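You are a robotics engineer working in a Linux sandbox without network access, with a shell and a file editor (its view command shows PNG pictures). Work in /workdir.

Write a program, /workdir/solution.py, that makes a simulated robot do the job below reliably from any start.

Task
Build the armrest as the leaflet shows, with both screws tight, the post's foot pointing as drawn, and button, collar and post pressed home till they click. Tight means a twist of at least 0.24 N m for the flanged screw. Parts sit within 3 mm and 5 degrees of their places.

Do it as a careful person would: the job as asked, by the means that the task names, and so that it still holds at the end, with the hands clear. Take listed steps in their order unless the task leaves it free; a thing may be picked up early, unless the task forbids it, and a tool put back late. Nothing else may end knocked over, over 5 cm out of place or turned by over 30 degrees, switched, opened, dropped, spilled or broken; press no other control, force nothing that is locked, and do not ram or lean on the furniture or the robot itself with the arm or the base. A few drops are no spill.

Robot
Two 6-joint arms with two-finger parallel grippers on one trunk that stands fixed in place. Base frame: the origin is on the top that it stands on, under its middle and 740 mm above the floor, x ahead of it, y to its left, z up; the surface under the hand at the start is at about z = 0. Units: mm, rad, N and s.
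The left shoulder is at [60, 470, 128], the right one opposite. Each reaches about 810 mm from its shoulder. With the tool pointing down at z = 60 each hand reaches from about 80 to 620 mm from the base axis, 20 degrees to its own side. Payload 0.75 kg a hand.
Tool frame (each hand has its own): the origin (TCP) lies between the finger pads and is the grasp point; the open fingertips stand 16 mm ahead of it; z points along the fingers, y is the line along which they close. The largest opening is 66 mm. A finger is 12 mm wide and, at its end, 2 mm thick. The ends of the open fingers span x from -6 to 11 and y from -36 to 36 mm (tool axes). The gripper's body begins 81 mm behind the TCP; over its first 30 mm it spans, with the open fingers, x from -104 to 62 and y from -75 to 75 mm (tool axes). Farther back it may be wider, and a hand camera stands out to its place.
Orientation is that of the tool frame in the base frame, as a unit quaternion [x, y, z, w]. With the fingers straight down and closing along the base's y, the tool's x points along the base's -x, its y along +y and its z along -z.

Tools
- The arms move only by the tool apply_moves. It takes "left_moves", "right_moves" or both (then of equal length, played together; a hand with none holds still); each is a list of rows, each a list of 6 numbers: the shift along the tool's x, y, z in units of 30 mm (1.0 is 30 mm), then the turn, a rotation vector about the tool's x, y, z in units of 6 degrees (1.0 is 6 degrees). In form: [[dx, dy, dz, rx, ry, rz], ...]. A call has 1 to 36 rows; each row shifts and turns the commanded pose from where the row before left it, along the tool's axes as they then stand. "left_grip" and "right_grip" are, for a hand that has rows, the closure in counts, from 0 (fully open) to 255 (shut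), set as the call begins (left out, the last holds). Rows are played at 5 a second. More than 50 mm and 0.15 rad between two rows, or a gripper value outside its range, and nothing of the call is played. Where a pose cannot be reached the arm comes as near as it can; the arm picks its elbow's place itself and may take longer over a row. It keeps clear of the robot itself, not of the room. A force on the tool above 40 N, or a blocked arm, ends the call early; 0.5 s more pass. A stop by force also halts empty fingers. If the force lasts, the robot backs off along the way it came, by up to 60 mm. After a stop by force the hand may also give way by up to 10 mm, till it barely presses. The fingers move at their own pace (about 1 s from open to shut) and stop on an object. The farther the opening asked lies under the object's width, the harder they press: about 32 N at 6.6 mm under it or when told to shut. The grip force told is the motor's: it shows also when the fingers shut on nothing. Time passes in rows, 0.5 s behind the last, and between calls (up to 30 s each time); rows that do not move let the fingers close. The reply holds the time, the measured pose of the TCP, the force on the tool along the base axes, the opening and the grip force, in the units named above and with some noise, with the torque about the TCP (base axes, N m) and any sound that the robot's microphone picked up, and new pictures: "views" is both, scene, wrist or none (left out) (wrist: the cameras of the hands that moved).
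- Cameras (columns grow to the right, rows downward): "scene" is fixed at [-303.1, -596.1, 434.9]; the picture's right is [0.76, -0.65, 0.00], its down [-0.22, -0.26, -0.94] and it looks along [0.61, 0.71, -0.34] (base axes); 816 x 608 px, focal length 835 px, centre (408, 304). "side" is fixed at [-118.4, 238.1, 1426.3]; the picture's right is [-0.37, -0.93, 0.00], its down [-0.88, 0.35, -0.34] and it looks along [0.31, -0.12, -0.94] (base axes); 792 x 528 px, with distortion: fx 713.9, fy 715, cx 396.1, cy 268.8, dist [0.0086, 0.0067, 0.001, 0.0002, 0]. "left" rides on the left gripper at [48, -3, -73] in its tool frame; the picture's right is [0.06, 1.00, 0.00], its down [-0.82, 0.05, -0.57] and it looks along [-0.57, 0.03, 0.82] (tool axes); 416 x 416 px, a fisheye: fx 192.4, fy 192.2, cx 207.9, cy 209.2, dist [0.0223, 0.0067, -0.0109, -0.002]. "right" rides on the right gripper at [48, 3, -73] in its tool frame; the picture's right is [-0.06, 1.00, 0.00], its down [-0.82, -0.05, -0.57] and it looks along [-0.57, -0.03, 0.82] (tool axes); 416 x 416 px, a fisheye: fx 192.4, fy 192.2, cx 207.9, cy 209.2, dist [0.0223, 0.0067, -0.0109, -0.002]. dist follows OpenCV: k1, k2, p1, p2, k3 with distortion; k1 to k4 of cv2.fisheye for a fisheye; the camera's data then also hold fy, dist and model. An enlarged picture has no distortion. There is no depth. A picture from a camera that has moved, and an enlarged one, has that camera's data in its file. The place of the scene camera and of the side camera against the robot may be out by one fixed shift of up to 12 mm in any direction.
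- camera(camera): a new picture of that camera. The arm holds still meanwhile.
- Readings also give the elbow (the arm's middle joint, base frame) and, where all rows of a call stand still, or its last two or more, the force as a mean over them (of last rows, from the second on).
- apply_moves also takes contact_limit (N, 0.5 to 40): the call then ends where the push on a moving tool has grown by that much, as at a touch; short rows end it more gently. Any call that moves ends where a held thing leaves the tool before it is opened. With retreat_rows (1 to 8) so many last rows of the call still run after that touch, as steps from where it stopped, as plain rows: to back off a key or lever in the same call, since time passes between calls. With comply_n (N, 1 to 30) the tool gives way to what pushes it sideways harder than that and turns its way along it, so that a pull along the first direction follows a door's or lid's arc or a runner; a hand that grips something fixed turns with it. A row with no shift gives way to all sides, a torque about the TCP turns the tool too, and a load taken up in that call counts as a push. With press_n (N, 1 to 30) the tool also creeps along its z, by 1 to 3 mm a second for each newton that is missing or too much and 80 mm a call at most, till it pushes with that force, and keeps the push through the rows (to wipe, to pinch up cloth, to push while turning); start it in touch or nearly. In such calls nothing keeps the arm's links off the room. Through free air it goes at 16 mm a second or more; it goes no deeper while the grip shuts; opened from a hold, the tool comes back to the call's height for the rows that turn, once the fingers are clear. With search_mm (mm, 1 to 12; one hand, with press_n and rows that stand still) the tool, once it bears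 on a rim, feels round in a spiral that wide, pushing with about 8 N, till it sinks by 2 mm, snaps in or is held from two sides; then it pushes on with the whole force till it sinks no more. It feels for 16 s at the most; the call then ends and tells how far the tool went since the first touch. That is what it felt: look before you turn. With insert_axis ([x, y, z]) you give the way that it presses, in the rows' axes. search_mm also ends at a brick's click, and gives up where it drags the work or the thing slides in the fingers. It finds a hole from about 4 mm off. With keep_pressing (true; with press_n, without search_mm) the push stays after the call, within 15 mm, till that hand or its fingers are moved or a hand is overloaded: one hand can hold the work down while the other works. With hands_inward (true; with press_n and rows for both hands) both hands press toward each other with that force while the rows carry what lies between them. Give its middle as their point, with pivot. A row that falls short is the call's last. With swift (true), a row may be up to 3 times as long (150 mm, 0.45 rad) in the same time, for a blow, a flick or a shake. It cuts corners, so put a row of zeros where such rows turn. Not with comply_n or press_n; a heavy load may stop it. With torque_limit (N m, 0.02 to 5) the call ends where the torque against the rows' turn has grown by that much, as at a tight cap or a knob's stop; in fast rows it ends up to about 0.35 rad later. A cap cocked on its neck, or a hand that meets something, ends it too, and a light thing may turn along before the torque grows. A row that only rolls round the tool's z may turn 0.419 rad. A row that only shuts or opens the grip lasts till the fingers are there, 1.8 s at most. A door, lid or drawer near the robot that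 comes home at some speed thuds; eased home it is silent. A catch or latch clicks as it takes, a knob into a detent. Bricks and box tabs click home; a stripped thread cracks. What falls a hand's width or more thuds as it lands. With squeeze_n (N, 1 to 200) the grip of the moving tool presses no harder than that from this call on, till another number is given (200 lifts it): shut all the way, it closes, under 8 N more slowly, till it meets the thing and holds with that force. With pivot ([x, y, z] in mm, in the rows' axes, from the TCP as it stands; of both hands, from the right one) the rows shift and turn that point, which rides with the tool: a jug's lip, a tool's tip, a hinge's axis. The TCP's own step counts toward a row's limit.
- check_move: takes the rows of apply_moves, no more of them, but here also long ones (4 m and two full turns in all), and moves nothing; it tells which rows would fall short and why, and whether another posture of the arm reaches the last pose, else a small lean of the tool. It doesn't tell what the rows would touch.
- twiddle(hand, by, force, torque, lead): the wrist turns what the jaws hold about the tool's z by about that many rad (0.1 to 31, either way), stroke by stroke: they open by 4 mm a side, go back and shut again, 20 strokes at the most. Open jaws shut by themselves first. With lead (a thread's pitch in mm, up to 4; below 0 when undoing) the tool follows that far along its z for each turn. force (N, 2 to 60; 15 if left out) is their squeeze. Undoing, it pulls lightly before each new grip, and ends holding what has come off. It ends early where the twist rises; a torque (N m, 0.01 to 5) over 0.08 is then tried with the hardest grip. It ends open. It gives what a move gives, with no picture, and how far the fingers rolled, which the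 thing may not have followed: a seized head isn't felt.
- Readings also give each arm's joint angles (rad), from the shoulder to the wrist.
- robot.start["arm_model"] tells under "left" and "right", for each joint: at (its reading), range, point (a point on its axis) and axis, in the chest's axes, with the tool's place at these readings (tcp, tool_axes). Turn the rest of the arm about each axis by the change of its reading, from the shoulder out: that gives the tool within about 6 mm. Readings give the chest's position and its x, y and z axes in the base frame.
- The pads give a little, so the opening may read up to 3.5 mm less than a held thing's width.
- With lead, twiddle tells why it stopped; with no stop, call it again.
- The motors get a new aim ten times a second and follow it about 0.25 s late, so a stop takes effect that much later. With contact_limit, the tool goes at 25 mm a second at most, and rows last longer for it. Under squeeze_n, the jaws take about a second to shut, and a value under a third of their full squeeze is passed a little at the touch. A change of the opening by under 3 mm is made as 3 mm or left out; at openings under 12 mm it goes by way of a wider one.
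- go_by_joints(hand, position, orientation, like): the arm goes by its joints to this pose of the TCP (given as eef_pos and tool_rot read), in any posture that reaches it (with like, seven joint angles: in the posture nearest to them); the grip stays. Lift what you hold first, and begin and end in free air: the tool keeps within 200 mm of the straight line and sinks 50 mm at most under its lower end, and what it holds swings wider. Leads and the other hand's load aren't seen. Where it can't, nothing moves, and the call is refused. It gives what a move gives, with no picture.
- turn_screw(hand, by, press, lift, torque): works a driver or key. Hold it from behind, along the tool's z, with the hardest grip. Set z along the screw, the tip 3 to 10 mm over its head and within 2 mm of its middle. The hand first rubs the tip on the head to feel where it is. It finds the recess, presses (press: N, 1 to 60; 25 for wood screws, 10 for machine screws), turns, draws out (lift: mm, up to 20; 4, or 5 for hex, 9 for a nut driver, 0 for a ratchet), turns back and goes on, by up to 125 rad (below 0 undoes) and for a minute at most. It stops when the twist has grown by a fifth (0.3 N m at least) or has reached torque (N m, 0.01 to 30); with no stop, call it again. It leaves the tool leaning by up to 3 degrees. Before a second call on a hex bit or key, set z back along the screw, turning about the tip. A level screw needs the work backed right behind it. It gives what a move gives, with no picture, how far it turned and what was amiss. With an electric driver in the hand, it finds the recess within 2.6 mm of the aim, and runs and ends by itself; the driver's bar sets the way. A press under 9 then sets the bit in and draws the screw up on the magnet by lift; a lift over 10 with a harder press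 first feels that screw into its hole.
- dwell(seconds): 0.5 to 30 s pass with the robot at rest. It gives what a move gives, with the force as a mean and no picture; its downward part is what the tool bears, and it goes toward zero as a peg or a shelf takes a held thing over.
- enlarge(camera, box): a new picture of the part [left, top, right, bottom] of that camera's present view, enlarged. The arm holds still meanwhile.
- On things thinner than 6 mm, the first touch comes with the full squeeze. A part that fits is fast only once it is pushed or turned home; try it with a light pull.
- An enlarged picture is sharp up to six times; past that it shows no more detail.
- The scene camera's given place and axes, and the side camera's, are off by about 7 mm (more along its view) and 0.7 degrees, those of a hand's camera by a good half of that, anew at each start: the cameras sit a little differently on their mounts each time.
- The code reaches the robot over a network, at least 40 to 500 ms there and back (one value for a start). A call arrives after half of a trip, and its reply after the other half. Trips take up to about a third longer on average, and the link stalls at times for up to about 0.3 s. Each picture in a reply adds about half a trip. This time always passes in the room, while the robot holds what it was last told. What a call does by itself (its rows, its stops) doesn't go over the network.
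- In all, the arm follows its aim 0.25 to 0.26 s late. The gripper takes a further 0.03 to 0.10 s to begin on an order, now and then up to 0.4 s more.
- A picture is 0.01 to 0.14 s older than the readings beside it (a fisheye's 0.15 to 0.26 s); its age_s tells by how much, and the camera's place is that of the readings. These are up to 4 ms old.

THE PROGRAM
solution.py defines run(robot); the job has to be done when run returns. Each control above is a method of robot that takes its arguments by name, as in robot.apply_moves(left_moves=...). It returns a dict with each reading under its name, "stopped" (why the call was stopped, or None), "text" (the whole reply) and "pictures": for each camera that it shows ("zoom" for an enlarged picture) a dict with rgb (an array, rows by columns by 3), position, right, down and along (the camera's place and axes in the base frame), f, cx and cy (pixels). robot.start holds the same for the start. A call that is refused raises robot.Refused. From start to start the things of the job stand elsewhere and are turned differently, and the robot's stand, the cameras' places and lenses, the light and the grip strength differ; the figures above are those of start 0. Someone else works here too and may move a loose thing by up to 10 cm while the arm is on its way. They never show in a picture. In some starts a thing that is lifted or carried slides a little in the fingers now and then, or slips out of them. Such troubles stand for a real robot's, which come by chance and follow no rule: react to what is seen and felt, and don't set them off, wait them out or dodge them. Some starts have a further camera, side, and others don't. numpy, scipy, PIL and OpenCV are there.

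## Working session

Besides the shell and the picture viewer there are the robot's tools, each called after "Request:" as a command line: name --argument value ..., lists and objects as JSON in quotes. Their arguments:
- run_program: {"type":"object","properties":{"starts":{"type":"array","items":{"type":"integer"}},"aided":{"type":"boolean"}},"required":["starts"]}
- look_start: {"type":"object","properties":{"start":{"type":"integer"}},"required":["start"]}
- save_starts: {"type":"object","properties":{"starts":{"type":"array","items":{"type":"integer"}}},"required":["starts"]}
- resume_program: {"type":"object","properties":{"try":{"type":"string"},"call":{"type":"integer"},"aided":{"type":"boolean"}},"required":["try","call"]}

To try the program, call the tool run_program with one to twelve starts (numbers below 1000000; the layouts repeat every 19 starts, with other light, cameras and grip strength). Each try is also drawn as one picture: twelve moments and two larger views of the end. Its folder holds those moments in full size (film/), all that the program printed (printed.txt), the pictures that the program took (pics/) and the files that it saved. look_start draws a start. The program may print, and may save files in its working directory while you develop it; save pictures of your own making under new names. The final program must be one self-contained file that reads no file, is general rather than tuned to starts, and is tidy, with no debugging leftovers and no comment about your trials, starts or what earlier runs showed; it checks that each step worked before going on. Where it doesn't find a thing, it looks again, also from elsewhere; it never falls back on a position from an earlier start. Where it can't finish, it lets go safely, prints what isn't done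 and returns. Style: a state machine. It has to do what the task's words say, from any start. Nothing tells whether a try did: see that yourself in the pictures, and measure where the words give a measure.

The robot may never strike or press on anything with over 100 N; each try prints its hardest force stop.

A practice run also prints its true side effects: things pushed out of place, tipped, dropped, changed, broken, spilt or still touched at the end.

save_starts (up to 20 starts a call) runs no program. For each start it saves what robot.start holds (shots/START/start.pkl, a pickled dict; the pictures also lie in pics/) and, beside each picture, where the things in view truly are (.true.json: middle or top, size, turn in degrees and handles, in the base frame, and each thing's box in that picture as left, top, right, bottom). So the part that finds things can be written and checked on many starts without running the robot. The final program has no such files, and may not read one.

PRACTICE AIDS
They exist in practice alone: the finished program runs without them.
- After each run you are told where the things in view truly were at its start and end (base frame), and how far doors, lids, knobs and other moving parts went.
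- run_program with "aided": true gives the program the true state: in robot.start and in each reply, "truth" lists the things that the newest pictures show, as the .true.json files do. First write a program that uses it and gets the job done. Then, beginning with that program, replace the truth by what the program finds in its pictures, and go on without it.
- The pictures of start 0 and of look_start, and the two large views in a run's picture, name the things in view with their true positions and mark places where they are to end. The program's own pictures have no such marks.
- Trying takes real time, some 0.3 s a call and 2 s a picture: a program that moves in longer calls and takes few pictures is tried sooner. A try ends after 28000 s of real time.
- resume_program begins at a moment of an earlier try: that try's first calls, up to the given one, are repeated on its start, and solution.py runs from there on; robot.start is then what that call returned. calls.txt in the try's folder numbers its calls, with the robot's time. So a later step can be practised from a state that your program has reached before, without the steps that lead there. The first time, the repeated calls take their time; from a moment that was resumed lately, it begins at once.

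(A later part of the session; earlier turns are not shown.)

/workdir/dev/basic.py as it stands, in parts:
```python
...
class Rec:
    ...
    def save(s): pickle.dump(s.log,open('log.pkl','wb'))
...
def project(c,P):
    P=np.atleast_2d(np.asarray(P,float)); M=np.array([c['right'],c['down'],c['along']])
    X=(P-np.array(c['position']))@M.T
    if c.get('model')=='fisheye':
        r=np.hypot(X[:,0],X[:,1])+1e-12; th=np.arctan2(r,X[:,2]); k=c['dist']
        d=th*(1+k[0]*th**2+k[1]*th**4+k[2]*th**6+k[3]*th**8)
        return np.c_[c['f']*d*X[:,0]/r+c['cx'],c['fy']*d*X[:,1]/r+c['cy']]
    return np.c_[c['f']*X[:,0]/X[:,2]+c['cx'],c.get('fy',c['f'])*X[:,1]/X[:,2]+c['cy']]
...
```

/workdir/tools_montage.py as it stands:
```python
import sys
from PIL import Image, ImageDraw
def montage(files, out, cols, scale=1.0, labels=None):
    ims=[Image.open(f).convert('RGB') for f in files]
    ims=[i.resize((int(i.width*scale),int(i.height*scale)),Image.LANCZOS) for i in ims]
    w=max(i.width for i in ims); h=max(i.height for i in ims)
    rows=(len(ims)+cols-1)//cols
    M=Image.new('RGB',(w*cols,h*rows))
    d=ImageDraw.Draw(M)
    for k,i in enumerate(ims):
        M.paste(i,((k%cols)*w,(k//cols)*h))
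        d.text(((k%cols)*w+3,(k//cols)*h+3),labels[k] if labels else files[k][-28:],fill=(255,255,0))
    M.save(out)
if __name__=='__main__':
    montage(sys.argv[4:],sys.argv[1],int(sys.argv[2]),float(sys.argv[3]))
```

Request:
run_program --starts '[0,14]' --aided true

```text
start 0: the program ran to its end; ended at 13 s after 30 calls; force stops 0; side effects: none; picture: runs/004_start0/film.png
truly, at the start (base frame, mm): backing plate middle [335.0, 240.0, 24.0], turned 0.0 degrees; arm sleeve middle [313.0, 434.0, 50.0], turned 164.0 degrees; button spring middle [269.0, 114.0, 13.0], turned -168.0 degrees; flanged screw middle [470.0, 62.0, 9.0], turned 33.0 degrees; flanged screw middle [369.0, -191.0, 9.0], turned -156.0 degrees; height button middle [323.0, -183.0, 11.0], turned -7.0 degrees; guide collar middle [120.0, -142.0, 9.0], turned 159.0 degrees; arm post middle [483.0, -111.0, 24.0], turned 1.0 degrees; arm pad middle [345.0, 35.0, 31.0], turned -90.0 degrees; cross screwdriver middle [435.0, -284.0, 15.0], turned -24.0 degrees; leaflet middle [629.0, 75.0, 133.0], turned -90.0 degrees
truly, at the end (base frame, mm): backing plate middle [335.0, 240.0, 24.0], turned 0.0 degrees; arm sleeve middle [313.0, 434.0, 50.0], turned 164.0 degrees; button spring middle [269.0, 114.0, 13.0], turned -168.0 degrees; flanged screw middle [470.0, 62.0, 9.0], turned 33.0 degrees; flanged screw middle [369.0, -191.0, 9.0], turned -156.0 degrees; height button middle [323.0, -183.0, 11.0], turned -7.0 degrees; guide collar middle [120.0, -142.0, 9.0], turned 159.0 degrees; arm post middle [483.0, -111.0, 24.0], turned 1.0 degrees; cross screwdriver middle [435.0, -284.0, 15.0], turned -24.0 degrees; arm pad middle [345.0, 35.0, 31.0], turned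 -90.0 degrees
left err [ 19.1 -14.7  -4. ] [1.4 0.5 1. ] F [2.2, 2.9, -2.2] stopped in row 11 (left hand): the arm was blocked (upper arm on something outside); the commanded pose is now the measured one
right err [ 1.5  3.2 -0.3] [ 0.1 -0.1  0. ] F [1.9, 2.7, 0.8] None

start 14: the program ran to its end; ended at 24 s after 30 calls; force stops 0; side effects: none; picture: runs/004_start14/film.png
truly, at the start (base frame, mm): backing plate middle [335.0, 240.0, 24.0], turned 0.0 degrees; arm sleeve middle [260.0, 414.0, 50.0], turned -91.0 degrees; button spring middle [180.0, 134.0, 13.0], turned 175.0 degrees; flanged screw middle [453.0, -28.0, 9.0], turned 58.0 degrees; flanged screw middle [482.0, -91.0, 9.0], turned -131.0 degrees; height button middle [144.0, 20.0, 11.0], turned 59.0 degrees; guide collar middle [469.0, 63.0, 9.0], turned 142.0 degrees; arm post middle [345.0, -182.0, 22.0], turned -10.0 degrees; arm pad middle [345.0, 35.0, 31.0], turned -90.0 degrees; cross screwdriver middle [430.0, -302.0, 15.0], turned 7.0 degrees; leaflet middle [629.0, 75.0, 133.0], turned -90.0 degrees
truly, at the end (base frame, mm): backing plate middle [335.0, 240.0, 24.0], turned 0.0 degrees; arm sleeve middle [260.0, 414.0, 50.0], turned -91.0 degrees; button spring middle [180.0, 134.0, 13.0], turned 175.0 degrees; flanged screw middle [453.0, -28.0, 9.0], turned 58.0 degrees; flanged screw middle [482.0, -91.0, 9.0], turned -131.0 degrees; height button middle [144.0, 20.0, 11.0], turned 59.0 degrees; guide collar middle [469.0, 63.0, 9.0], turned 142.0 degrees; arm post middle [345.0, -182.0, 22.0], turned -10.0 degrees; cross screwdriver middle [430.0, -302.0, 15.0], turned 7.0 degrees; arm pad middle [345.0, 35.0, 31.0], turned -90.0 degrees
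left err [ 29.6 -15.1  -5.9] [0.9 0.3 1.4] F [0.3, 2.0, -1.7] stopped in row 11 (left hand): the arm was blocked (upper arm on something outside); the commanded pose is now the measured one
right err [0.7 2.1 2.1] [ 0.3 -0.3 -0.1] F [2.2, 3.7, 3.5] None
```

```bash
cd /workdir; ls runs/004_start0/pics | tr '\n' ' '; python3 tools_montage.py tmp/m1.png 4 0.55 $(ls runs/004_start0/pics/*_zoom.png | head -13) runs/004_start0/pics/0*[1-9]_s*.png; python3 tools_montage.py tmp/m2.png 4 0.55 $(ls runs/004_start0/pics/*_zoom.png | tail -13) 
```

```text
000_left.json 000_left.png 000_right.json 000_right.png 000_scene.json 000_scene.png 000_side.json 000_side.png 004_scene.json 004_scene.png 005_zoom.json 005_zoom.png 006_zoom.json 006_zoom.png 007_zoom.json 007_zoom.png 008_zoom.json 008_zoom.png 009_zoom.json 009_zoom.png 010_zoom.json 010_zoom.png 011_zoom.json 011_zoom.png 012_zoom.json 012_zoom.png 013_zoom.json 013_zoom.png 014_zoom.json 014_zoom.png 015_zoom.json 015_zoom.png 016_zoom.json 016_zoom.png 017_zoom.json 017_zoom.png 018_side.json 018_side.png 019_zoom.json 019_zoom.png 020_zoom.json 020_zoom.png 021_zoom.json 021_zoom.png 022_zoom.json 022_zoom.png 023_zoom.json 023_zoom.png 025_zoom.json 025_zoom.png 026_zoom.json 026_zoom.png 027_zoom.json 027_zoom.png 028_zoom.json 028_zoom.png 029_zoom.json 029_zoom.png 030_zoom.json 030_zoom.png 031_zoom.json 031_zoom.png 032_zoom.json 032_zoom.png 
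```

View /workdir/tmp/m1.png

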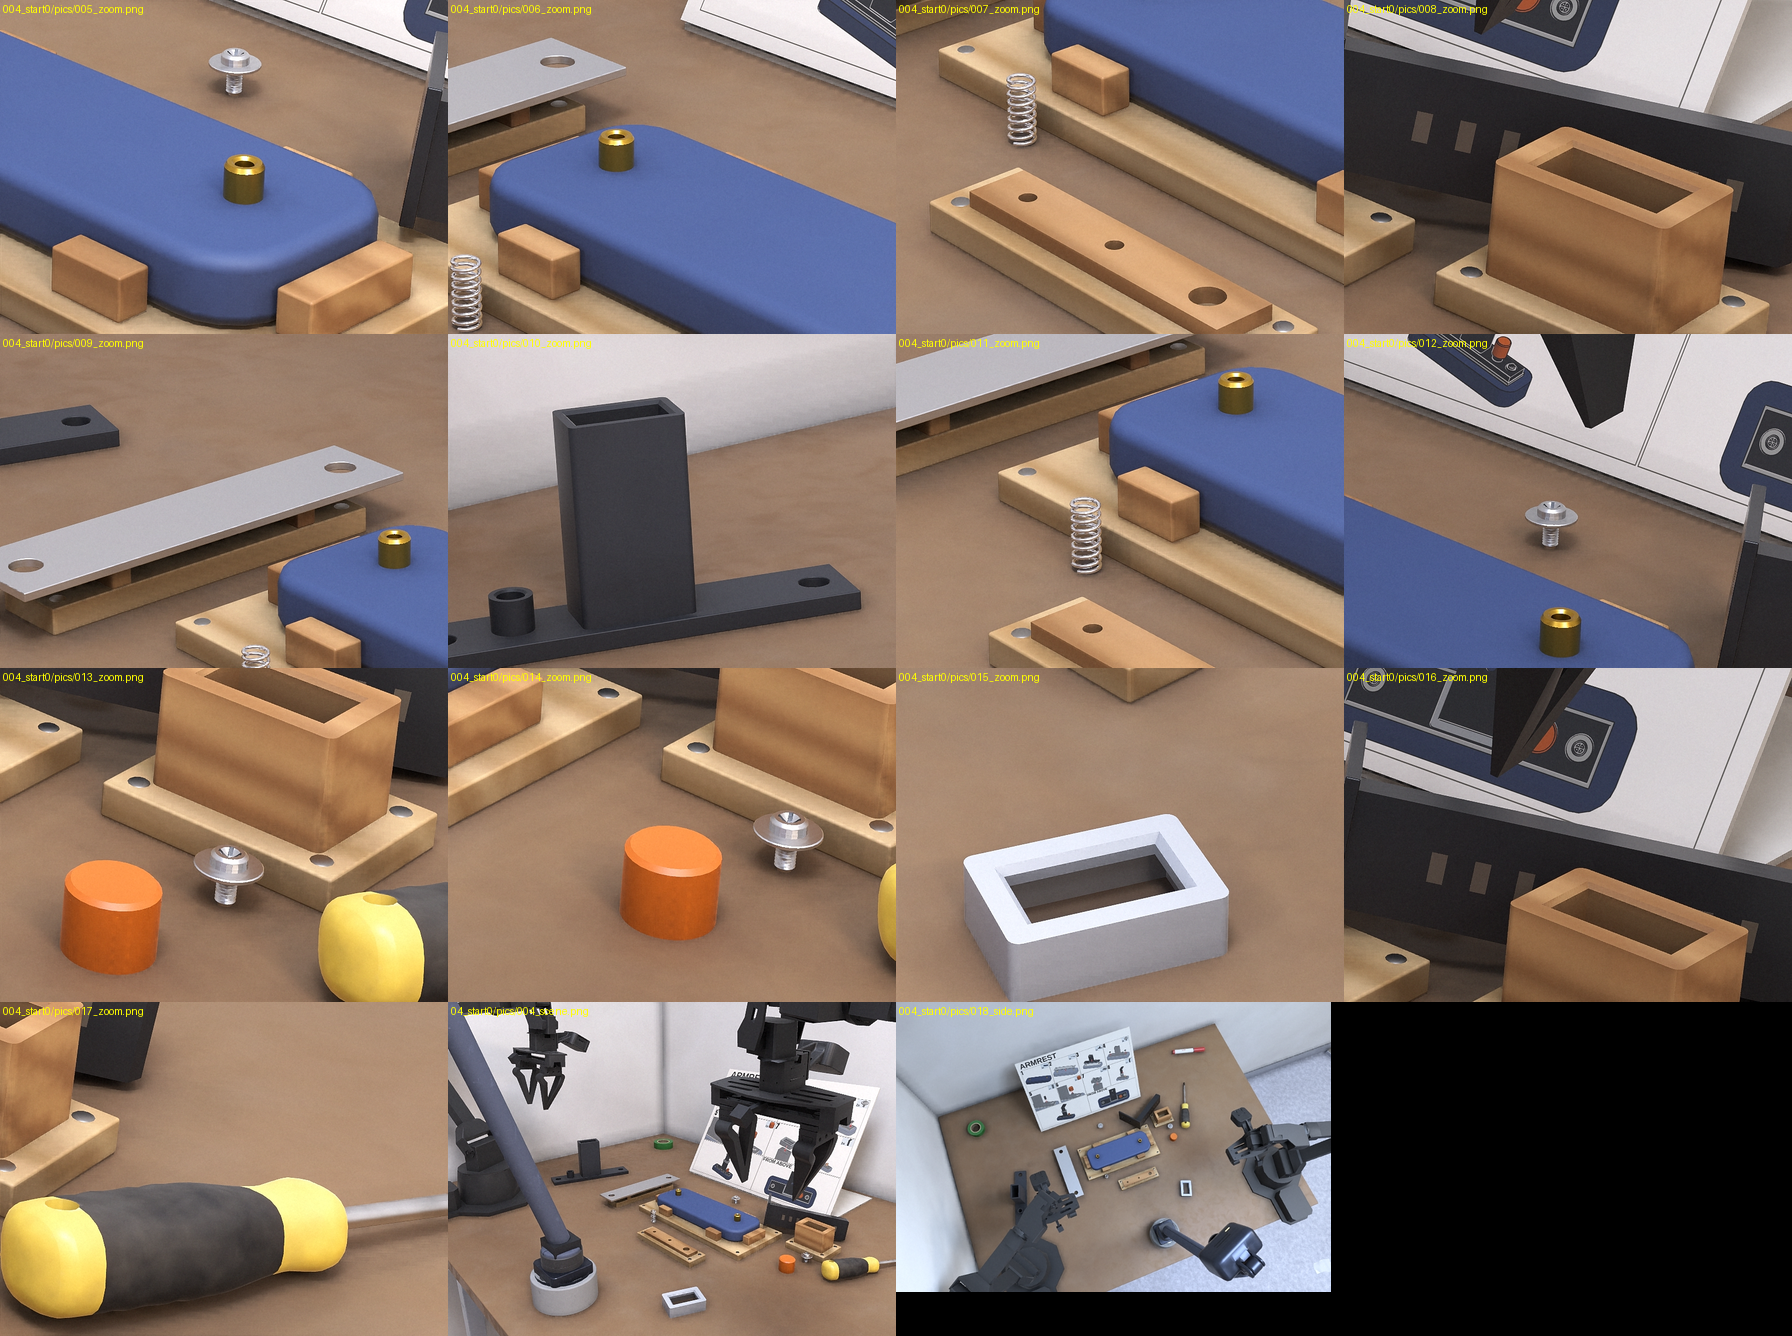

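View /workdir/tmp/m2.png

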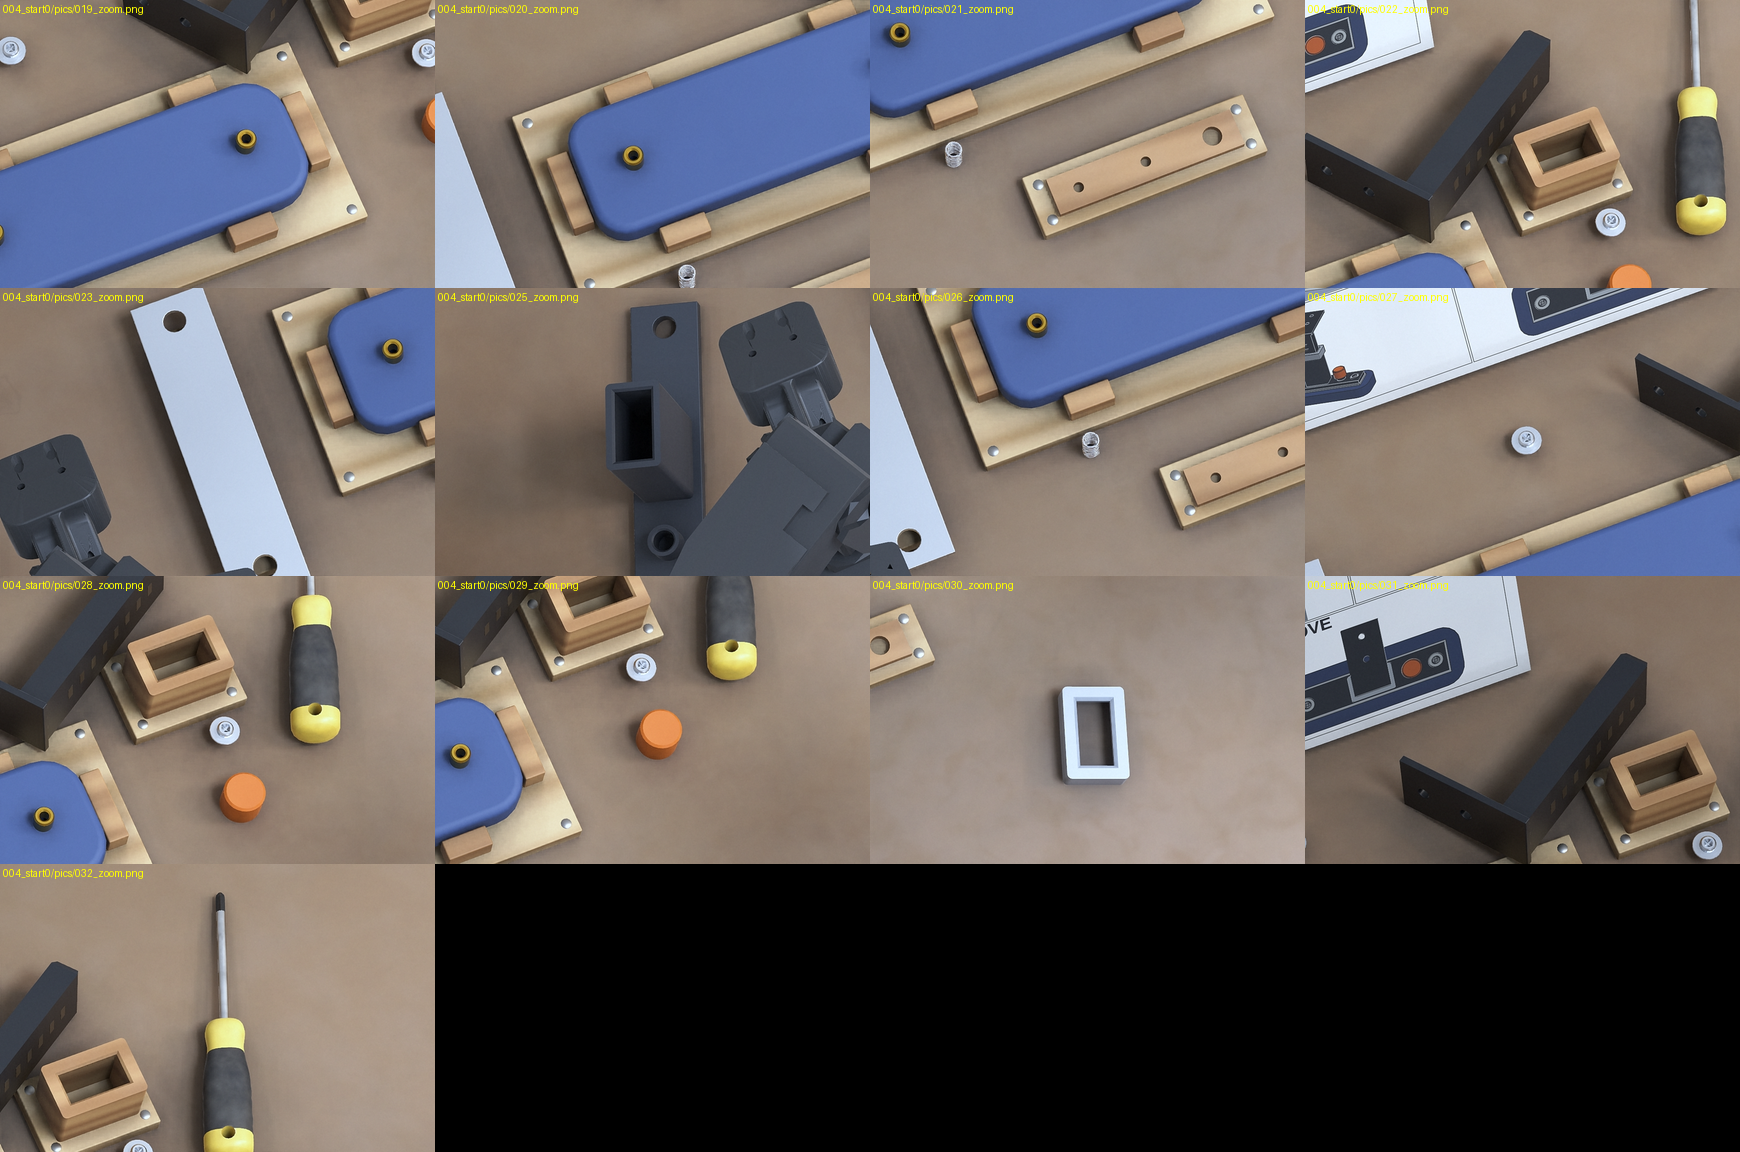

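```bash
cd /workdir
cat > dev/m_geom.py <<'E'
import math
import time

import cv2
import numpy as np
from scipy import ndimage, optimize
from scipy.spatial.transform import Rotation

# ---------------------------------------------------------------------------
# Poses: 4 x 4 matrices, millimetres
# ---------------------------------------------------------------------------
EX, EY, EZ = np.eye(3)
DOWN = np.diag([-1.0, 1.0, -1.0])


def vec(*values):
    return np.array(values, float)


def unit(v):
    v = np.asarray(v, float)
    return v / (np.linalg.norm(v, axis=-1, keepdims=True) + 1e-12)


def rot(rotvec):
    return cv2.Rodrigues(np.asarray(rotvec, float))[0]


def rotvec(R):
    return Rotation.from_matrix(R).as_rotvec()


def about(axis, degrees):
    return rot(unit(axis) * math.radians(degrees))


def pose(p=(0, 0, 0), R=None):
    T = np.eye(4)
    T[:3, 3] = p
    if R is not None:
        T[:3, :3] = R
    return T


def inv(T):
    return pose(-T[:3, :3].T @ T[:3, 3], T[:3, :3].T)


def apply(T, points):
    return np.asarray(points, float) @ T[:3, :3].T + T[:3, 3]


def shifted(T, shift):
    return pose(T[:3, 3] + shift, T[:3, :3])


def nudged(T, twist):
    """T shifted by twist[:3] and turned about its own origin by twist[3:], in the outer axes."""
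    return pose(T[:3, 3] + twist[:3], rot(twist[3:]) @ T[:3, :3])


def gap(A, B):
    """The twist that nudges B onto A."""
    return np.r_[A[:3, 3] - B[:3, 3], rotvec(A[:3, :3] @ B[:3, :3].T)]


def apart(A, B):
    """Distance (mm) and angle (degrees) between two poses."""
    d = gap(A, B)
    return np.linalg.norm(d[:3]), math.degrees(np.linalg.norm(d[3:]))


def angle(a, b):
    return math.degrees(math.acos(np.clip(unit(a) @ unit(b), -1, 1)))


def turn_onto(a, b):
    """The smallest rotation that takes direction a to direction b."""
    axis = np.cross(a, b)
    if np.linalg.norm(axis) < 1e-9:
        axis = np.cross(a, EX if abs(unit(a)[0]) < 0.9 else EY)
    return about(axis, angle(a, b))


def frame(z, y):
    """Axes with this z and with y as near to the given one as can be."""
    z = unit(z)
    x = unit(np.cross(y, z))
    return np.c_[x, np.cross(z, x), z]


def heading(v):
    return math.degrees(math.atan2(v[1], v[0]))


def cross(a, b):
    """np.cross for rows of vectors, without its overhead."""
    return np.stack([a[..., 1] * b[..., 2] - a[..., 2] * b[..., 1],
                     a[..., 2] * b[..., 0] - a[..., 0] * b[..., 2],
                     a[..., 0] * b[..., 1] - a[..., 1] * b[..., 0]], -1)
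E
cat > dev/m_vision.py <<'E'
from m_geom import *


# ---------------------------------------------------------------------------
# Pictures, shapes and fitting a shape's edges to pictures
# ---------------------------------------------------------------------------
class View:
    """A picture and its camera. `told` is the camera's pose as given, `T` the best estimate."""

    def __init__(self, picture):
        self.rgb = np.ascontiguousarray(picture["rgb"])
        self.height, self.width = self.rgb.shape[:2]
        axes = np.c_[picture["right"], picture["down"], picture["along"]]
        self.told = pose(picture["position"], Rotation.from_matrix(axes).as_matrix())
        self.T = self.told.copy()
        self.f = float(picture["f"])
        self.focal = vec(self.f, picture.get("fy", self.f))
        self.centre = vec(picture["cx"], picture["cy"]) - 0.5
        self.model = picture.get("model")
        self.dist = picture.get("dist")
        self.smooth = cv2.GaussianBlur(self.rgb.astype(np.float32), (0, 0), 0.7)
        self.valid = np.ones((self.height, self.width), np.uint8)
        if self.model == "fisheye":
            rows, cols = np.mgrid[:self.height, :self.width]
            radius = np.hypot(cols - self.centre[0], rows - self.centre[1])
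            self.valid[radius > 0.505 * self.width] = 0

    def bend(self, theta):
        k, t2 = self.dist, theta * theta
        return theta * (1 + t2 * (k[0] + t2 * (k[1] + t2 * (k[2] + t2 * k[3]))))

    def project(self, points):
        """Pixels of points; those behind the camera land far outside."""
        X = (np.asarray(points, float) - self.T[:3, 3]) @ self.T[:3, :3]
        if self.model == "fisheye":
            r = np.hypot(X[..., 0], X[..., 1]) + 1e-9
            theta = np.arctan2(r, X[..., 2])
            xy = X[..., :2] * (np.where(theta < 1.35, self.bend(theta), 10 * theta) / r)[..., None]
        else:
            xy = X[..., :2] / np.maximum(X[..., 2:], 1e-3)
            if self.model == "radial":
                k1, k2, p1, p2, k3 = self.dist
                x, y = xy[..., 0], xy[..., 1]
                r2 = np.minimum(x * x + y * y, 2.0)
                scale = 1 + r2 * (k1 + r2 * (k2 + r2 * k3))
                xy = np.stack([x * scale + 2 * p1 * x * y + p2 * (r2 + 2 * x * x),
                               y * scale + p1 * (r2 + 2 * y * y) + 2 * p2 * x * y], -1)
        return xy * self.focal + self.centre

    def rays(self, pixels):
        """Unit directions of pixels."""
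        xy = (np.asarray(pixels, float) - self.centre) / self.focal
        if self.model == "fisheye":
            r = np.linalg.norm(xy, axis=-1, keepdims=True) + 1e-9
            theta = np.minimum(r, 1.35)
            for _ in range(5):
                theta = np.minimum(theta + r - self.bend(theta), 1.35)
            X = np.concatenate([xy / r * np.sin(theta), np.cos(theta)], -1)
        else:
            X = unit(np.concatenate([xy, np.ones_like(xy[..., :1])], -1))
        return X @ self.T[:3, :3].T

    def on_plane(self, pixels, height):
        d = self.rays(pixels)
        return self.T[:3, 3] + d * ((height - self.T[2, 3]) / np.minimum(d[..., 2:], -1e-3))

    def shows(self, pixels, margin=2):
        u, v = pixels[..., 0], pixels[..., 1]
        inside = (u >= margin) & (v >= margin) & (u <= self.width - 1 - margin) & (v <= self.height - 1 - margin)
        return inside & (self.valid[np.clip(v, 0, self.height - 1).astype(int), np.clip(u, 0, self.width - 1).astype(int)] > 0)


def sample(image, pixels):
    """Bilinear values of an image at a 2-d array of pixels."""
    return cv2.remap(image, np.clip(pixels, -1e4, 1e4).astype(np.float32), None, cv2.INTER_LINEAR,
                     borderMode=cv2.BORDER_REPLICATE)


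class Shape:
    """A rigid thing: points along its edges, and the boxes and cylinders that it fills."""

    def __init__(self, step=2.0):
        self.step = step
        self.rows = np.zeros((0, 13))      # point, tangent, the two faces' normals, weight
        self.limbs = []                    # upright cylinder walls: x, y, radius, z0, z1, weight
        self.boxes = []                    # middle, half sizes
        self.drums = []                    # x, y, radius, z0, z1

    def add(self, points, tangents, n1, n2, weight):
        parts = [np.broadcast_to(np.asarray(a, float), points.shape) for a in (points, tangents, n1, n2)]
        self.rows = np.r_[self.rows, np.c_[np.hstack(parts), np.full(len(points), weight)]]

    def line(self, a, b, n1, n2, trim=0.0, weight=1.0):
        a, b = vec(*a), vec(*b)
        length, t = np.linalg.norm(b - a), unit(b - a)
        count = max(1, round((length - 2 * trim) / self.step))
        along = trim + (np.arange(count) + 0.5) / count * (length - 2 * trim)
        self.add(a + along[:, None] * t, t, n1, n2, weight)

    def ring(self, x, y, z, radius, up=1, out=1, weight=1.0, lean=0.0):
        """A level circle between a flat face (up or down) and a wall that faces out or in."""
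        count = max(20, round(2 * math.pi * radius / self.step))
        a = (np.arange(count) + 0.5) * 2 * math.pi / count
        radial = np.c_[np.cos(a), np.sin(a), 0 * a]
        self.add(vec(x, y, z) + radius * radial, cross(EZ, radial), unit(up * EZ + lean * out * radial), out * radial, weight)

    def rectangle(self, x, y, z, a, b, up=1, out=1, trim=0.0, weight=1.0):
        """A level rectangle of half sizes a and b between a flat face and walls."""
        for s in (1, -1):
            self.line((x - a, y + s * b, z), (x + a, y + s * b, z), up * EZ, out * s * EY, trim, weight)
            self.line((x + s * a, y - b, z), (x + s * a, y + b, z), up * EZ, out * s * EX, trim, weight)

    def solid(self, x, y, z0, z1, a, b):
        self.boxes.append((vec(x, y, (z0 + z1) / 2), vec(a, b, (z1 - z0) / 2)))

    def block(self, x, y, z0, z1, a, b, trim=0.0, weight=1.0, foot=True, inset=0.0):
        self.solid(x, y, z0, z1, a, b)
        self.rectangle(x, y, z1, a, b, 1, 1, trim, weight)
        if foot:
            self.rectangle(x, y, z0, a, b, -1, 1, trim, weight)
        for s in (1, -1):
            for t in (1, -1):
                cx, cy = x + s * (a - inset), y + t * (b - inset)
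                self.line((cx, cy, z0), (cx, cy, z1), s * EX, t * EY, 0.5, weight)

    def drum(self, x, y, z0, z1, radius, weight=1.0):
        self.drums.append(vec(x, y, radius, z0, z1))
        if weight:
            self.limbs.append((x, y, radius, z0, z1, weight))

    def edges(self, eye):
        """Points, tangents, outward directions and weights of the edges that face the eye."""
        P, n1, n2 = self.rows[:, :3], self.rows[:, 6:9], self.rows[:, 9:12]
        sight = unit(eye - P)
        keep = np.maximum((sight * n1).sum(1), (sight * n2).sum(1)) > 0.06
        out = [np.c_[self.rows[keep, :6], (n1 + n2)[keep], self.rows[keep, 12]]]
        for x, y, radius, z0, z1, weight in self.limbs:
            far = math.hypot(eye[0] - x, eye[1] - y)
            if far > 1.5 * radius:
                count = max(3, round((z1 - z0) / self.step))
                z = z0 + (np.arange(count) + 0.5) / count * (z1 - z0)
                for side in (1, -1):
                    a = math.atan2(eye[1] - y, eye[0] - x) + side * math.acos(radius / far)
                    c, s = math.cos(a), math.sin(a)
                    rows = np.tile(vec(x + radius * c, y + radius * s, 0, 0, 0, 1, c, s, 0, weight), (count, 1))
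                    rows[:, 2] = z
                    out.append(rows)
        out = np.vstack(out)
        return out[:, :3], out[:, 3:6], out[:, 6:9], out[:, 9]

    def hides(self, eye, points, grow=-0.4):
        """Which points the shape hides from the eye (all in its own frame)."""
        d = points - eye
        d = np.where(np.abs(d) < 1e-9, 1e-9, d)
        hidden = np.zeros(len(points), bool)
        for middle, half in self.boxes:
            half = np.maximum(half + grow, 0.05)
            t0, t1 = (middle - half - eye) / d, (middle + half - eye) / d
            near, far = np.minimum(t0, t1).max(1), np.maximum(t0, t1).min(1)
            hidden |= (near < far) & (near < 1) & (far > 0)
        for x, y, radius, z0, z1 in self.drums:
            o = eye[:2] - (x, y)
            a, b = (d[:, :2] ** 2).sum(1), d[:, :2] @ o
            root = b * b - a * (o @ o - (radius + grow) ** 2)
            s = np.sqrt(np.maximum(root, 0))
            t0, t1 = (z0 - grow - eye[2]) / d[:, 2], (z1 + grow - eye[2]) / d[:, 2]
            near, far = np.maximum((-b - s) / a, np.minimum(t0, t1)), np.minimum((-b + s) / a, np.maximum(t0, t1))
            hidden |= (root > 0) & (near < far) & (near < 1) & (far > 0)
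        return hidden


def seen_edges(view, shape, T, others=(), margin=2):
    """The shape's edge points that the view shows, as points, tangents, outward directions, weights."""
    eye = view.T[:3, 3]
    own_eye = apply(inv(T), eye)
    P, tangent, outward, weight = shape.edges(own_eye)
    keep = view.shows(view.project(apply(T, P)), margin)
    keep[keep] = ~shape.hides(own_eye, P[keep])
    for other, place, grow in others:
        back = inv(place)
        keep[keep] = ~other.hides(apply(back, eye), apply(back @ T, P[keep]), grow)
    return P[keep], tangent[keep], outward[keep], weight[keep]


def edge_normals(view, P, tangent, outward):
    """Pixels of edge points and the unit normals of the edges there."""
    u = view.project(P)
    t = unit(view.project(P + 0.1 * tangent) - u)
    n = np.c_[t[:, 1], -t[:, 0]]
    flip = ((view.project(P + 0.1 * outward) - u) * n).sum(1) < 0
    n[flip] *= -1
    return u, n


def edge_steps(view, u, n, reach, count=4):
    """The strongest colour steps along the normals, as offsets (px) and strengths."""
    offsets = np.arange(-math.ceil(reach) - 2, math.ceil(reach) + 3, 1.0)
    line = u[:, None] + offsets[None, :, None] * n[:, None]
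    t = np.c_[-n[:, 1], n[:, 0]][:, None]
    profile = sum(sample(view.smooth, line + s * t) for s in (-1.2, 0, 1.2)) / 3
    step = np.linalg.norm(profile[:, 2:] - profile[:, :-2], axis=2) / (2 + 0.012 * profile[:, 1:-1].mean(2))
    a, b, c = step[:, :-2], step[:, 1:-1], step[:, 2:]
    peak = (b >= a) & (b > c) & (b > 1.6) & view.shows(line[:, 2:-2], 1)
    where = offsets[2:-2] + 0.5 * (a - c) / np.minimum(a - 2 * b + c, -1e-6)
    strength = np.where(peak, b, 0)
    order = np.argsort(-strength, 1)[:, :count]
    strength = np.take_along_axis(strength, order, 1)
    return np.where(strength > 0, np.take_along_axis(where, order, 1), 1e3), strength
E
```

```text
(no output)
```

```bash
cd /workdir; cat > dev/util.py <<'E'
import sys, pickle, json, glob
sys.path.insert(0,'/workdir/dev')
from m_vision import *
from PIL import Image, ImageDraw
def loadlog(run):
    return pickle.load(open(glob.glob(f'/workdir/runs/{run}*/log.pkl')[0],'rb'))
def loadpic(png):
    d=json.load(open(png[:-4]+'.json')); d['rgb']=np.array(Image.open(png).convert('RGB')); return d
def ortho(views,x0,x1,y0,y1,z,s=3,grid=10):
    xs=np.arange(x1,x0,-1/s); ys=np.arange(y1,y0,-1/s)
    P=np.stack(list(np.meshgrid(xs,ys,indexing='ij'))+[np.full((len(xs),len(ys)),float(z))],-1)
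    out=np.zeros(P.shape[:2]+(3,),np.uint8)
    for v in views:
        u=v.project(P); m=v.shows(u); out[m]=sample(v.rgb,u)[m]
    if grid:
        for x in range(int(np.ceil(x0/grid))*grid,int(x1),grid):
            r=int(round((x1-x)*s)); out[r:r+1,::3]=(255,0,0) if x%50==0 else (0,0,0)
            if x%20==0: cv2.putText(out,str(x),(0,r),0,0.35,(255,255,0))
        for y in range(int(np.ceil(y0/grid))*grid,int(y1),grid):
            r=int(round((y1-y)*s)); out[::3,r:r+1]=(255,0,0) if y%50==0 else (0,0,0)
            if y%20==0: cv2.putText(out,str(y),(r-8,10),0,0.35,(255,255,0))
    return out
def overlay(v,items,others=(),k=1,col=(0,255,0)):
    im=cv2.resize(v.rgb,None,fx=k,fy=k,interpolation=cv2.INTER_CUBIC)
    for sh,T in items:
        P=seen_edges(v,sh,T,[(s,t,-0.4) for s,t in items if s is not sh or t is not T]+list(others))[0]
        for u in v.project(apply(T,P)):
            cv2.circle(im,(int(round(((u[0]+.5)*k-.5)*16)),int(round(((u[1]+.5)*k-.5)*16))),10,col,-1,cv2.LINE_AA,4)
    return im
def tile(ims,cols,path):
    h=max(i.shape[0] for i in ims); w=max(i.shape[1] for i in ims); rows=(len(ims)+cols-1)//cols
    M=np.zeros((rows*h,cols*w,3),np.uint8)
    for k,i in enumerate(ims):
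        if i.ndim==2: i=np.dstack([i]*3)
        M[k//cols*h:k//cols*h+i.shape[0],k%cols*w:k%cols*w+i.shape[1]]=i
    Image.fromarray(M).save(path)
E
cat > tmp/t.py <<'E'
import sys; sys.path.insert(0,'/workdir/dev')
from util import *
V=[View(loadpic(f)) for f in sorted(glob.glob('runs/004_start0/pics/*_zoom.png'))]
side=V[13:]
for v in side: v.T=pose((-345,-35,0))@v.T
Image.fromarray(ortho(side[::-1],-160,170,-260,250,12,s=3)).save('tmp/m1.png')
E
python3 tmp/t.py
```

```text
(no output)
```

View /workdir/tmp/m1.png

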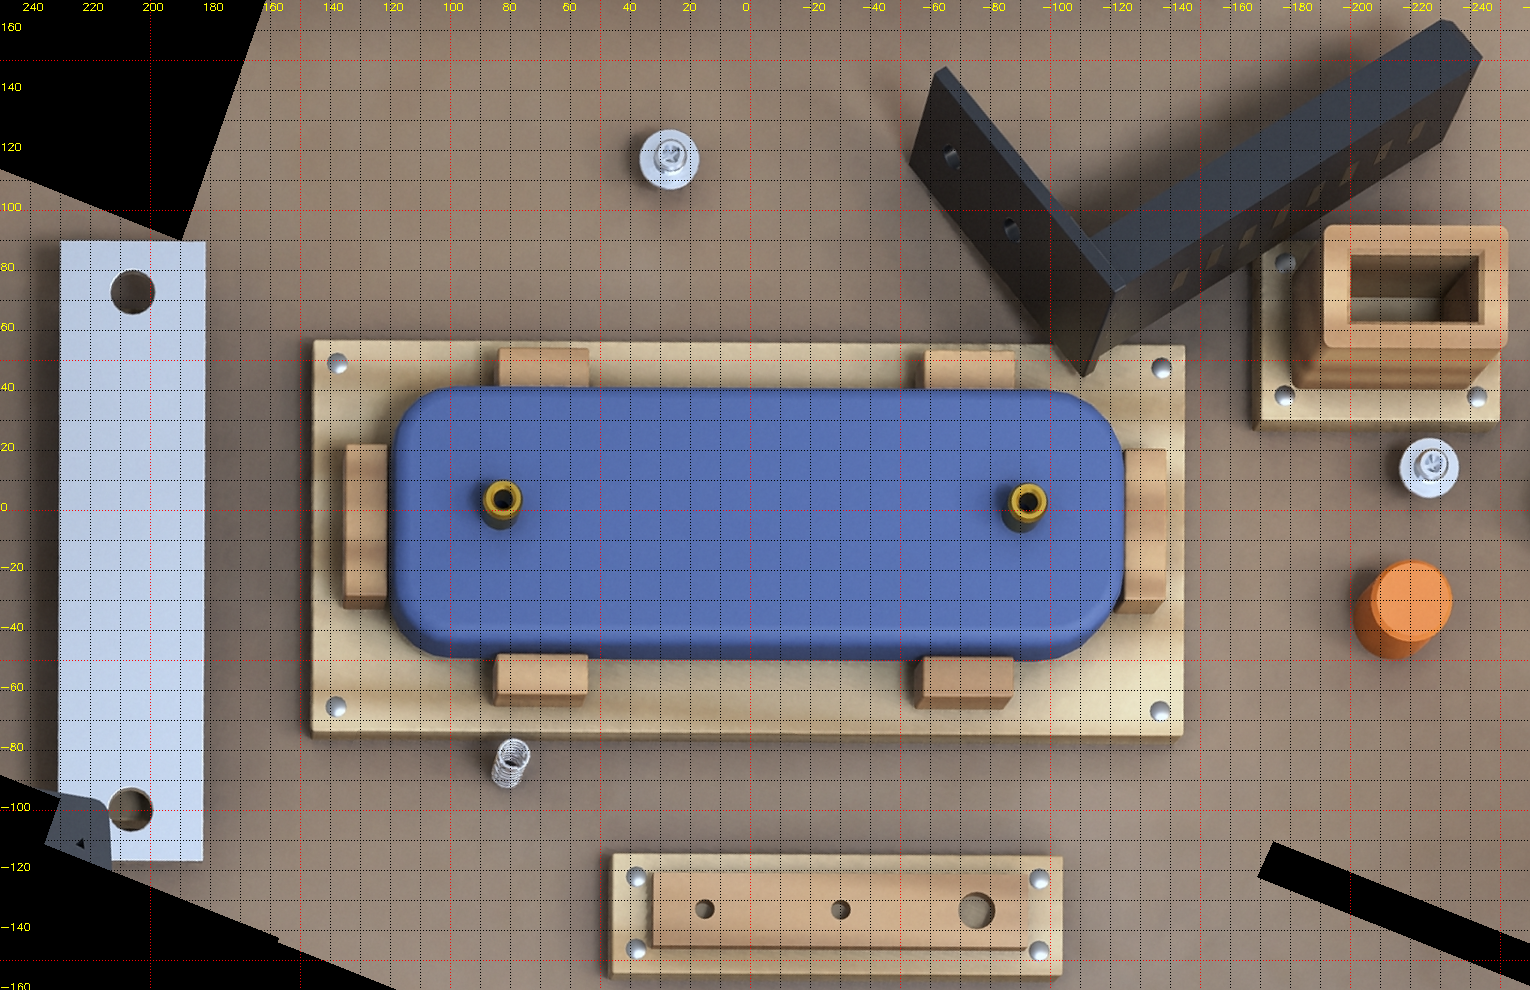

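```bash
cd /workdir; cat >> dev/m_vision.py <<'E'


class Fit:
    """A fitted pose with its covariance, the share of edges that were found, and their number."""

    def __init__(self, T, cov=None, share=0.0, count=0, rms=9.0):
        self.T, self.share, self.count, self.rms = T, share, count, rms
        self.cov = np.eye(6) * 1e4 if cov is None else cov

    @property
    def p(self):
        return self.T[:3, 3]


def spread(shift, turn, axes=None):
    """Information matrix for standard deviations in mm and degrees along the given axes."""
    axes = np.eye(3) if axes is None else axes
    info = np.zeros((6, 6))
    info[:3, :3] = axes @ np.diag(1 / (np.ones(3) * shift) ** 2) @ axes.T
    info[3:, 3:] = axes @ np.diag(1 / np.radians(np.ones(3) * turn) ** 2) @ axes.T
    return info


def pixel_jacobian(view, P, origin):
    """Change of the pixels of points per twist about the origin: N x 2 x 6."""
    u = view.project(P)
    J = np.stack([(view.project(P + 0.01 * e) - u) / 0.01 for e in np.eye(3)], -1)
    return np.concatenate([J, cross((P - origin)[:, None], J)], -1)


def fit_shape(views, shape, start, prior, others=(), reach=(8, 4, 2.5), centre=None):
    """Moves a shape from its start pose till its edges lie on the pictures' edges.

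    `prior` is the information matrix of the pose about `centre` (by default the start)."""
    centre = start if centre is None else centre
    T, result = start.copy(), Fit(start)
    for radius in reach:
        data = []
        for view in views:
            P, tangent, outward, weight = seen_edges(view, shape, T, others)
            if len(P):
                u, n = edge_normals(view, apply(T, P), tangent @ T[:3, :3].T, outward @ T[:3, :3].T)
                data.append((view, P, u, n, weight) + edge_steps(view, u, n, radius))
        if not data:
            return Fit(start)
        for scale in np.geomspace(radius, max(0.35 * radius, 1.1), 4):
            H, g = prior.copy(), prior @ gap(centre, T)
            residuals, weights = [], []
            for view, P, u, n, weight, offset, strength in data:
                W = apply(T, P)
                r = offset - ((view.project(W) - u) * n).sum(1)[:, None]
                trust = strength / (strength + 8)
                best = np.argmax(trust * np.exp(-0.5 * (r / scale) ** 2) - 1e-9 * np.abs(r), 1)[:, None]
                r, trust = np.take_along_axis(r, best, 1)[:, 0], np.take_along_axis(trust, best, 1)[:, 0]
                w = weight * trust * np.clip(1 - (r / (1.5 * scale)) ** 2, 0, 1) ** 2
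                w = w * min(1.0, 120 / len(P)) / (0.45 * scale) ** 2
                J = np.einsum("ni,nij->nj", n, pixel_jacobian(view, W, T[:3, 3]))
                H += (J.T * w) @ J
                g += (J.T * w) @ np.where(w > 0, r, 0)
                residuals.append(r)
                weights.append(weight)
            T = nudged(T, np.linalg.solve(H, g))
        r, w = np.concatenate(residuals), np.concatenate(weights)
        good = np.abs(r) < 1.2
        result = Fit(T, np.linalg.inv(H), (w * good).sum() / w.sum(), int(good.sum()),
                     float(np.sqrt(np.mean(r[good] ** 2))) if good.any() else 9.0)
    return result
E
cat > dev/param.py <<'E'
from util import *
D=dict(cx=65,cy=145,cz=12,sx=57,sy=137,sr=3.5,sz=12.5, bx0=43,bx1=55,by=70,bl=15,bz=27, ey0=121,ey1=133,el=25,
 stud=85,stud_r=6.5,stud_top_r=5,stud_hole=3,stud_z=50,stud_ch=1.5,pad_z=36,
 rx=-125,ry=-30,ra=20,rb=75,rz=12,rsx=12,rsy=67,rta=12,rtb=62,rtz=18,rh=45,rh1=3.3,rh2=6,
 hx=70,hy=-210,ha=30,hb=40,hz=12,hsx=22,hsy=32,hta=20,htb=30,htz=52,hia=11,hib=21,
 pa=102,pb=24,pt=2,ph=85,pr=7.3,
 sa=100,sb=21,st=8,sh=85,shr=7.3,ta=25,tb=15,tz=100,tia=21,tib=11,tin=0.6,boss=50,boss_r=10,boss_z=22,boss_i=6.5,
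 ca=29,cb=19,ch=17,cia=22,cib=12,cja=20.5,cjb=10.5,cjz=15.5,cin=1,
 but_r=13.5,but_h=22,but_ch=1.5,but_tr=12,
 fl_r=10,fl_z0=11,fl_z1=12.5,hd_r=5.3,hd_z=16,hd_tr=4.2,hd_top=17,sh_r=3,
 )
def fixtures(d):
    s=Shape(3)
    s.block(0,0,0,d['cz'],d['cx'],d['cy'],trim=2)
    for a in (1,-1):
        for b in (1,-1):
            s.ring(a*d['sx'],b*d['sy'],d['sz'],d['sr'])
            s.block(a*(d['bx0']+d['bx1'])/2,b*d['by'],d['cz'],d['bz'],(d['bx1']-d['bx0'])/2,d['bl'],trim=2)
            s.ring(d['rx']+a*d['rsx'],d['ry']+b*d['rsy'],d['rz']+d['sz']-d['cz'],d['sr'])
            s.ring(d['hx']+a*d['hsx'],d['hy']+b*d['hsy'],d['hz']+d['sz']-d['cz'],d['sr'])
        s.block(0,a*(d['ey0']+d['ey1'])/2,d['cz'],d['bz'],d['el'],(d['ey1']-d['ey0'])/2,trim=2)
        s.drum(0,a*d['stud'],d['pad_z'],d['stud_z']-d['stud_ch'],d['stud_r'])
        s.ring(0,a*d['stud'],d['stud_z']-d['stud_ch'],d['stud_r'],lean=1)
        s.ring(0,a*d['stud'],d['pad_z'],d['stud_r'],up=-1)
        s.ring(0,a*d['stud'],d['stud_z'],d['stud_hole'],out=-1)
    s.solid(0,0,12,d['pad_z'],42,119)
    s.block(d['rx'],d['ry'],0,d['rz'],d['ra'],d['rb'],trim=2)
    s.block(d['rx'],d['ry'],d['rz'],d['rtz'],d['rta'],d['rtb'],trim=2)
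    for k,r in ((1,'rh1'),(0,'rh1'),(-1,'rh2')): s.ring(d['rx'],d['ry']+k*d['rh'],d['rtz'],d[r],out=-1)
    s.block(d['hx'],d['hy'],0,d['hz'],d['ha'],d['hb'],trim=2)
    s.block(d['hx'],d['hy'],d['hz'],d['htz'],d['hta'],d['htb'],trim=3,inset=0.8)
    s.rectangle(d['hx'],d['hy'],d['htz'],d['hia'],d['hib'],out=-1)
    return s
def plate(d):
    s=Shape(3); s.block(0,0,-d['pt'],0,d['pa'],d['pb'])
    for a in (1,-1): s.ring(a*d['ph'],0,0,d['pr'],out=-1)
    return s
def sleeve(d):
    s=Shape(2); s.block(0,0,0,d['st'],d['sa'],d['sb'],trim=1)
    for a in (1,-1): s.ring(a*d['sh'],0,d['st'],d['shr'],out=-1)
    s.block(0,0,d['st'],d['tz'],d['ta'],d['tb'],trim=2,inset=d['tin'])
    s.rectangle(0,0,d['tz'],d['tia'],d['tib'],out=-1)
    s.drum(d['boss'],0,d['st'],d['boss_z'],d['boss_r']); s.ring(d['boss'],0,d['boss_z'],d['boss_r']); s.ring(d['boss'],0,d['boss_z'],d['boss_i'],out=-1)
    s.ring(d['boss'],0,d['st'],d['boss_r'],up=-1)
    return s
def collar(d):
    s=Shape(1.5); s.block(0,0,0,d['ch'],d['ca'],d['cb'],trim=3,inset=d['cin'])
    s.boxes=[]; s.solid(0,0,0,d['cjz']-1,d['ca'],d['cb'])
    s.rectangle(0,0,d['ch'],d['cia'],d['cib'],out=-1); s.rectangle(0,0,d['cjz'],d['cja'],d['cjb'],out=-1)
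    return s
def button(d):
    s=Shape(1.5); z=d['but_h']-d['but_ch']; s.drum(0,0,0,z,d['but_r']); s.ring(0,0,0,d['but_r'],up=-1); s.ring(0,0,z,d['but_r'],lean=1); s.ring(0,0,d['but_h'],d['but_tr'])
    return s
def screw(d):
    s=Shape(1); s.drum(0,0,0,d['fl_z0'],d['sh_r']); s.ring(0,0,0,d['sh_r'],up=-1)
    s.drum(0,0,d['fl_z0'],d['fl_z1'],d['fl_r'],0); s.ring(0,0,d['fl_z0'],d['fl_r'],up=-1); s.ring(0,0,d['fl_z1'],d['fl_r'])
    s.drum(0,0,d['fl_z1'],d['hd_z'],d['hd_r']); s.ring(0,0,d['fl_z1'],d['hd_r'],up=-1); s.ring(0,0,d['hd_z'],d['hd_r'],lean=1)
    return s
MAKE={'backing plate':plate,'arm sleeve':sleeve,'guide collar':collar,'height button':button,'flanged screw':screw}
def truth_items(truth,d):
    out=[]
    for t in truth:
        c=t['centre']
        if t['name']=='arm pad': out.append(('fix',fixtures,pose((c[0],c[1],0))))
        elif t['name'] in MAKE and t['tilt']==0:
            z=t['foot_top_z'][1] if t['name']=='backing plate' else t['foot_top_z'][0]
            out.append((t['name'],MAKE[t['name']],pose((c[0],c[1],z),about(EZ,t['yaw']))))
    return out
def locate(views,shape,T,prior,reach,others=()):
    f=fit_shape(views,shape,T,prior,others,reach)
    C=T@inv(f.T)
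    for v in views: v.T=C@v.T
    return f
E
cat > tmp/t.py <<'E'
import sys; sys.path.insert(0,'/workdir/dev')
from param import *
G=[]
for run in ('004_start0','004_start14'):
    L=loadlog(run); items=truth_items(L[0][2]['truth'],D); F=items[[i[0] for i in items].index('fix')][2]
    groups={}
    for n,k,r in L:
        if n=='enlarge': groups.setdefault(k['camera'],[]).append(View(r['pictures']['zoom']))
        if n=='camera': groups.setdefault(k['camera'],[]).append(View(r['pictures'][k['camera']]))
    for cam,V in groups.items():
        f=locate(V[:1],fixtures(D),F,spread(12,0.7),(14,10,6,3))
        for v in V[1:]: v.T=V[0].T.copy()
        f=locate(V[1:],fixtures(D),F,spread(5,0.7),(14,10,6,3))
        print(run,cam,f.share,f.count,f.rms,np.round(gap(V[1].T,V[1].told)*[1,1,1,57,57,57],2))
        G.append((V[1:],items))
pickle.dump(G,open('tmp/G.pkl','wb'))
V,items=G[0]
tile([overlay(V[i],[(m(D),T) for n,m,T in items]) for i in (0,2,3,5)],2,'tmp/m1.png')
E
python3 tmp/t.py
```

```text
004_start0 scene 0.18760357971494862 566 0.6918335877767793 [-7.02 -5.14 -3.38 -0.28 -1.07  0.35]
004_start0 side 0.7717874396135266 3994 0.5844757960840474 [12.83 -1.52 -0.89 -0.06  0.16  0.27]
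004_start14 scene 0.6314152410575428 1624 0.6720803133959571 [ 8.24  1.64  3.87 -0.41  0.09  0.21]
004_start14 side 0.4994751407577059 5234 0.5800651660369525 [ 9.28  6.71  2.82 -0.3  -0.08 -0.33]
```

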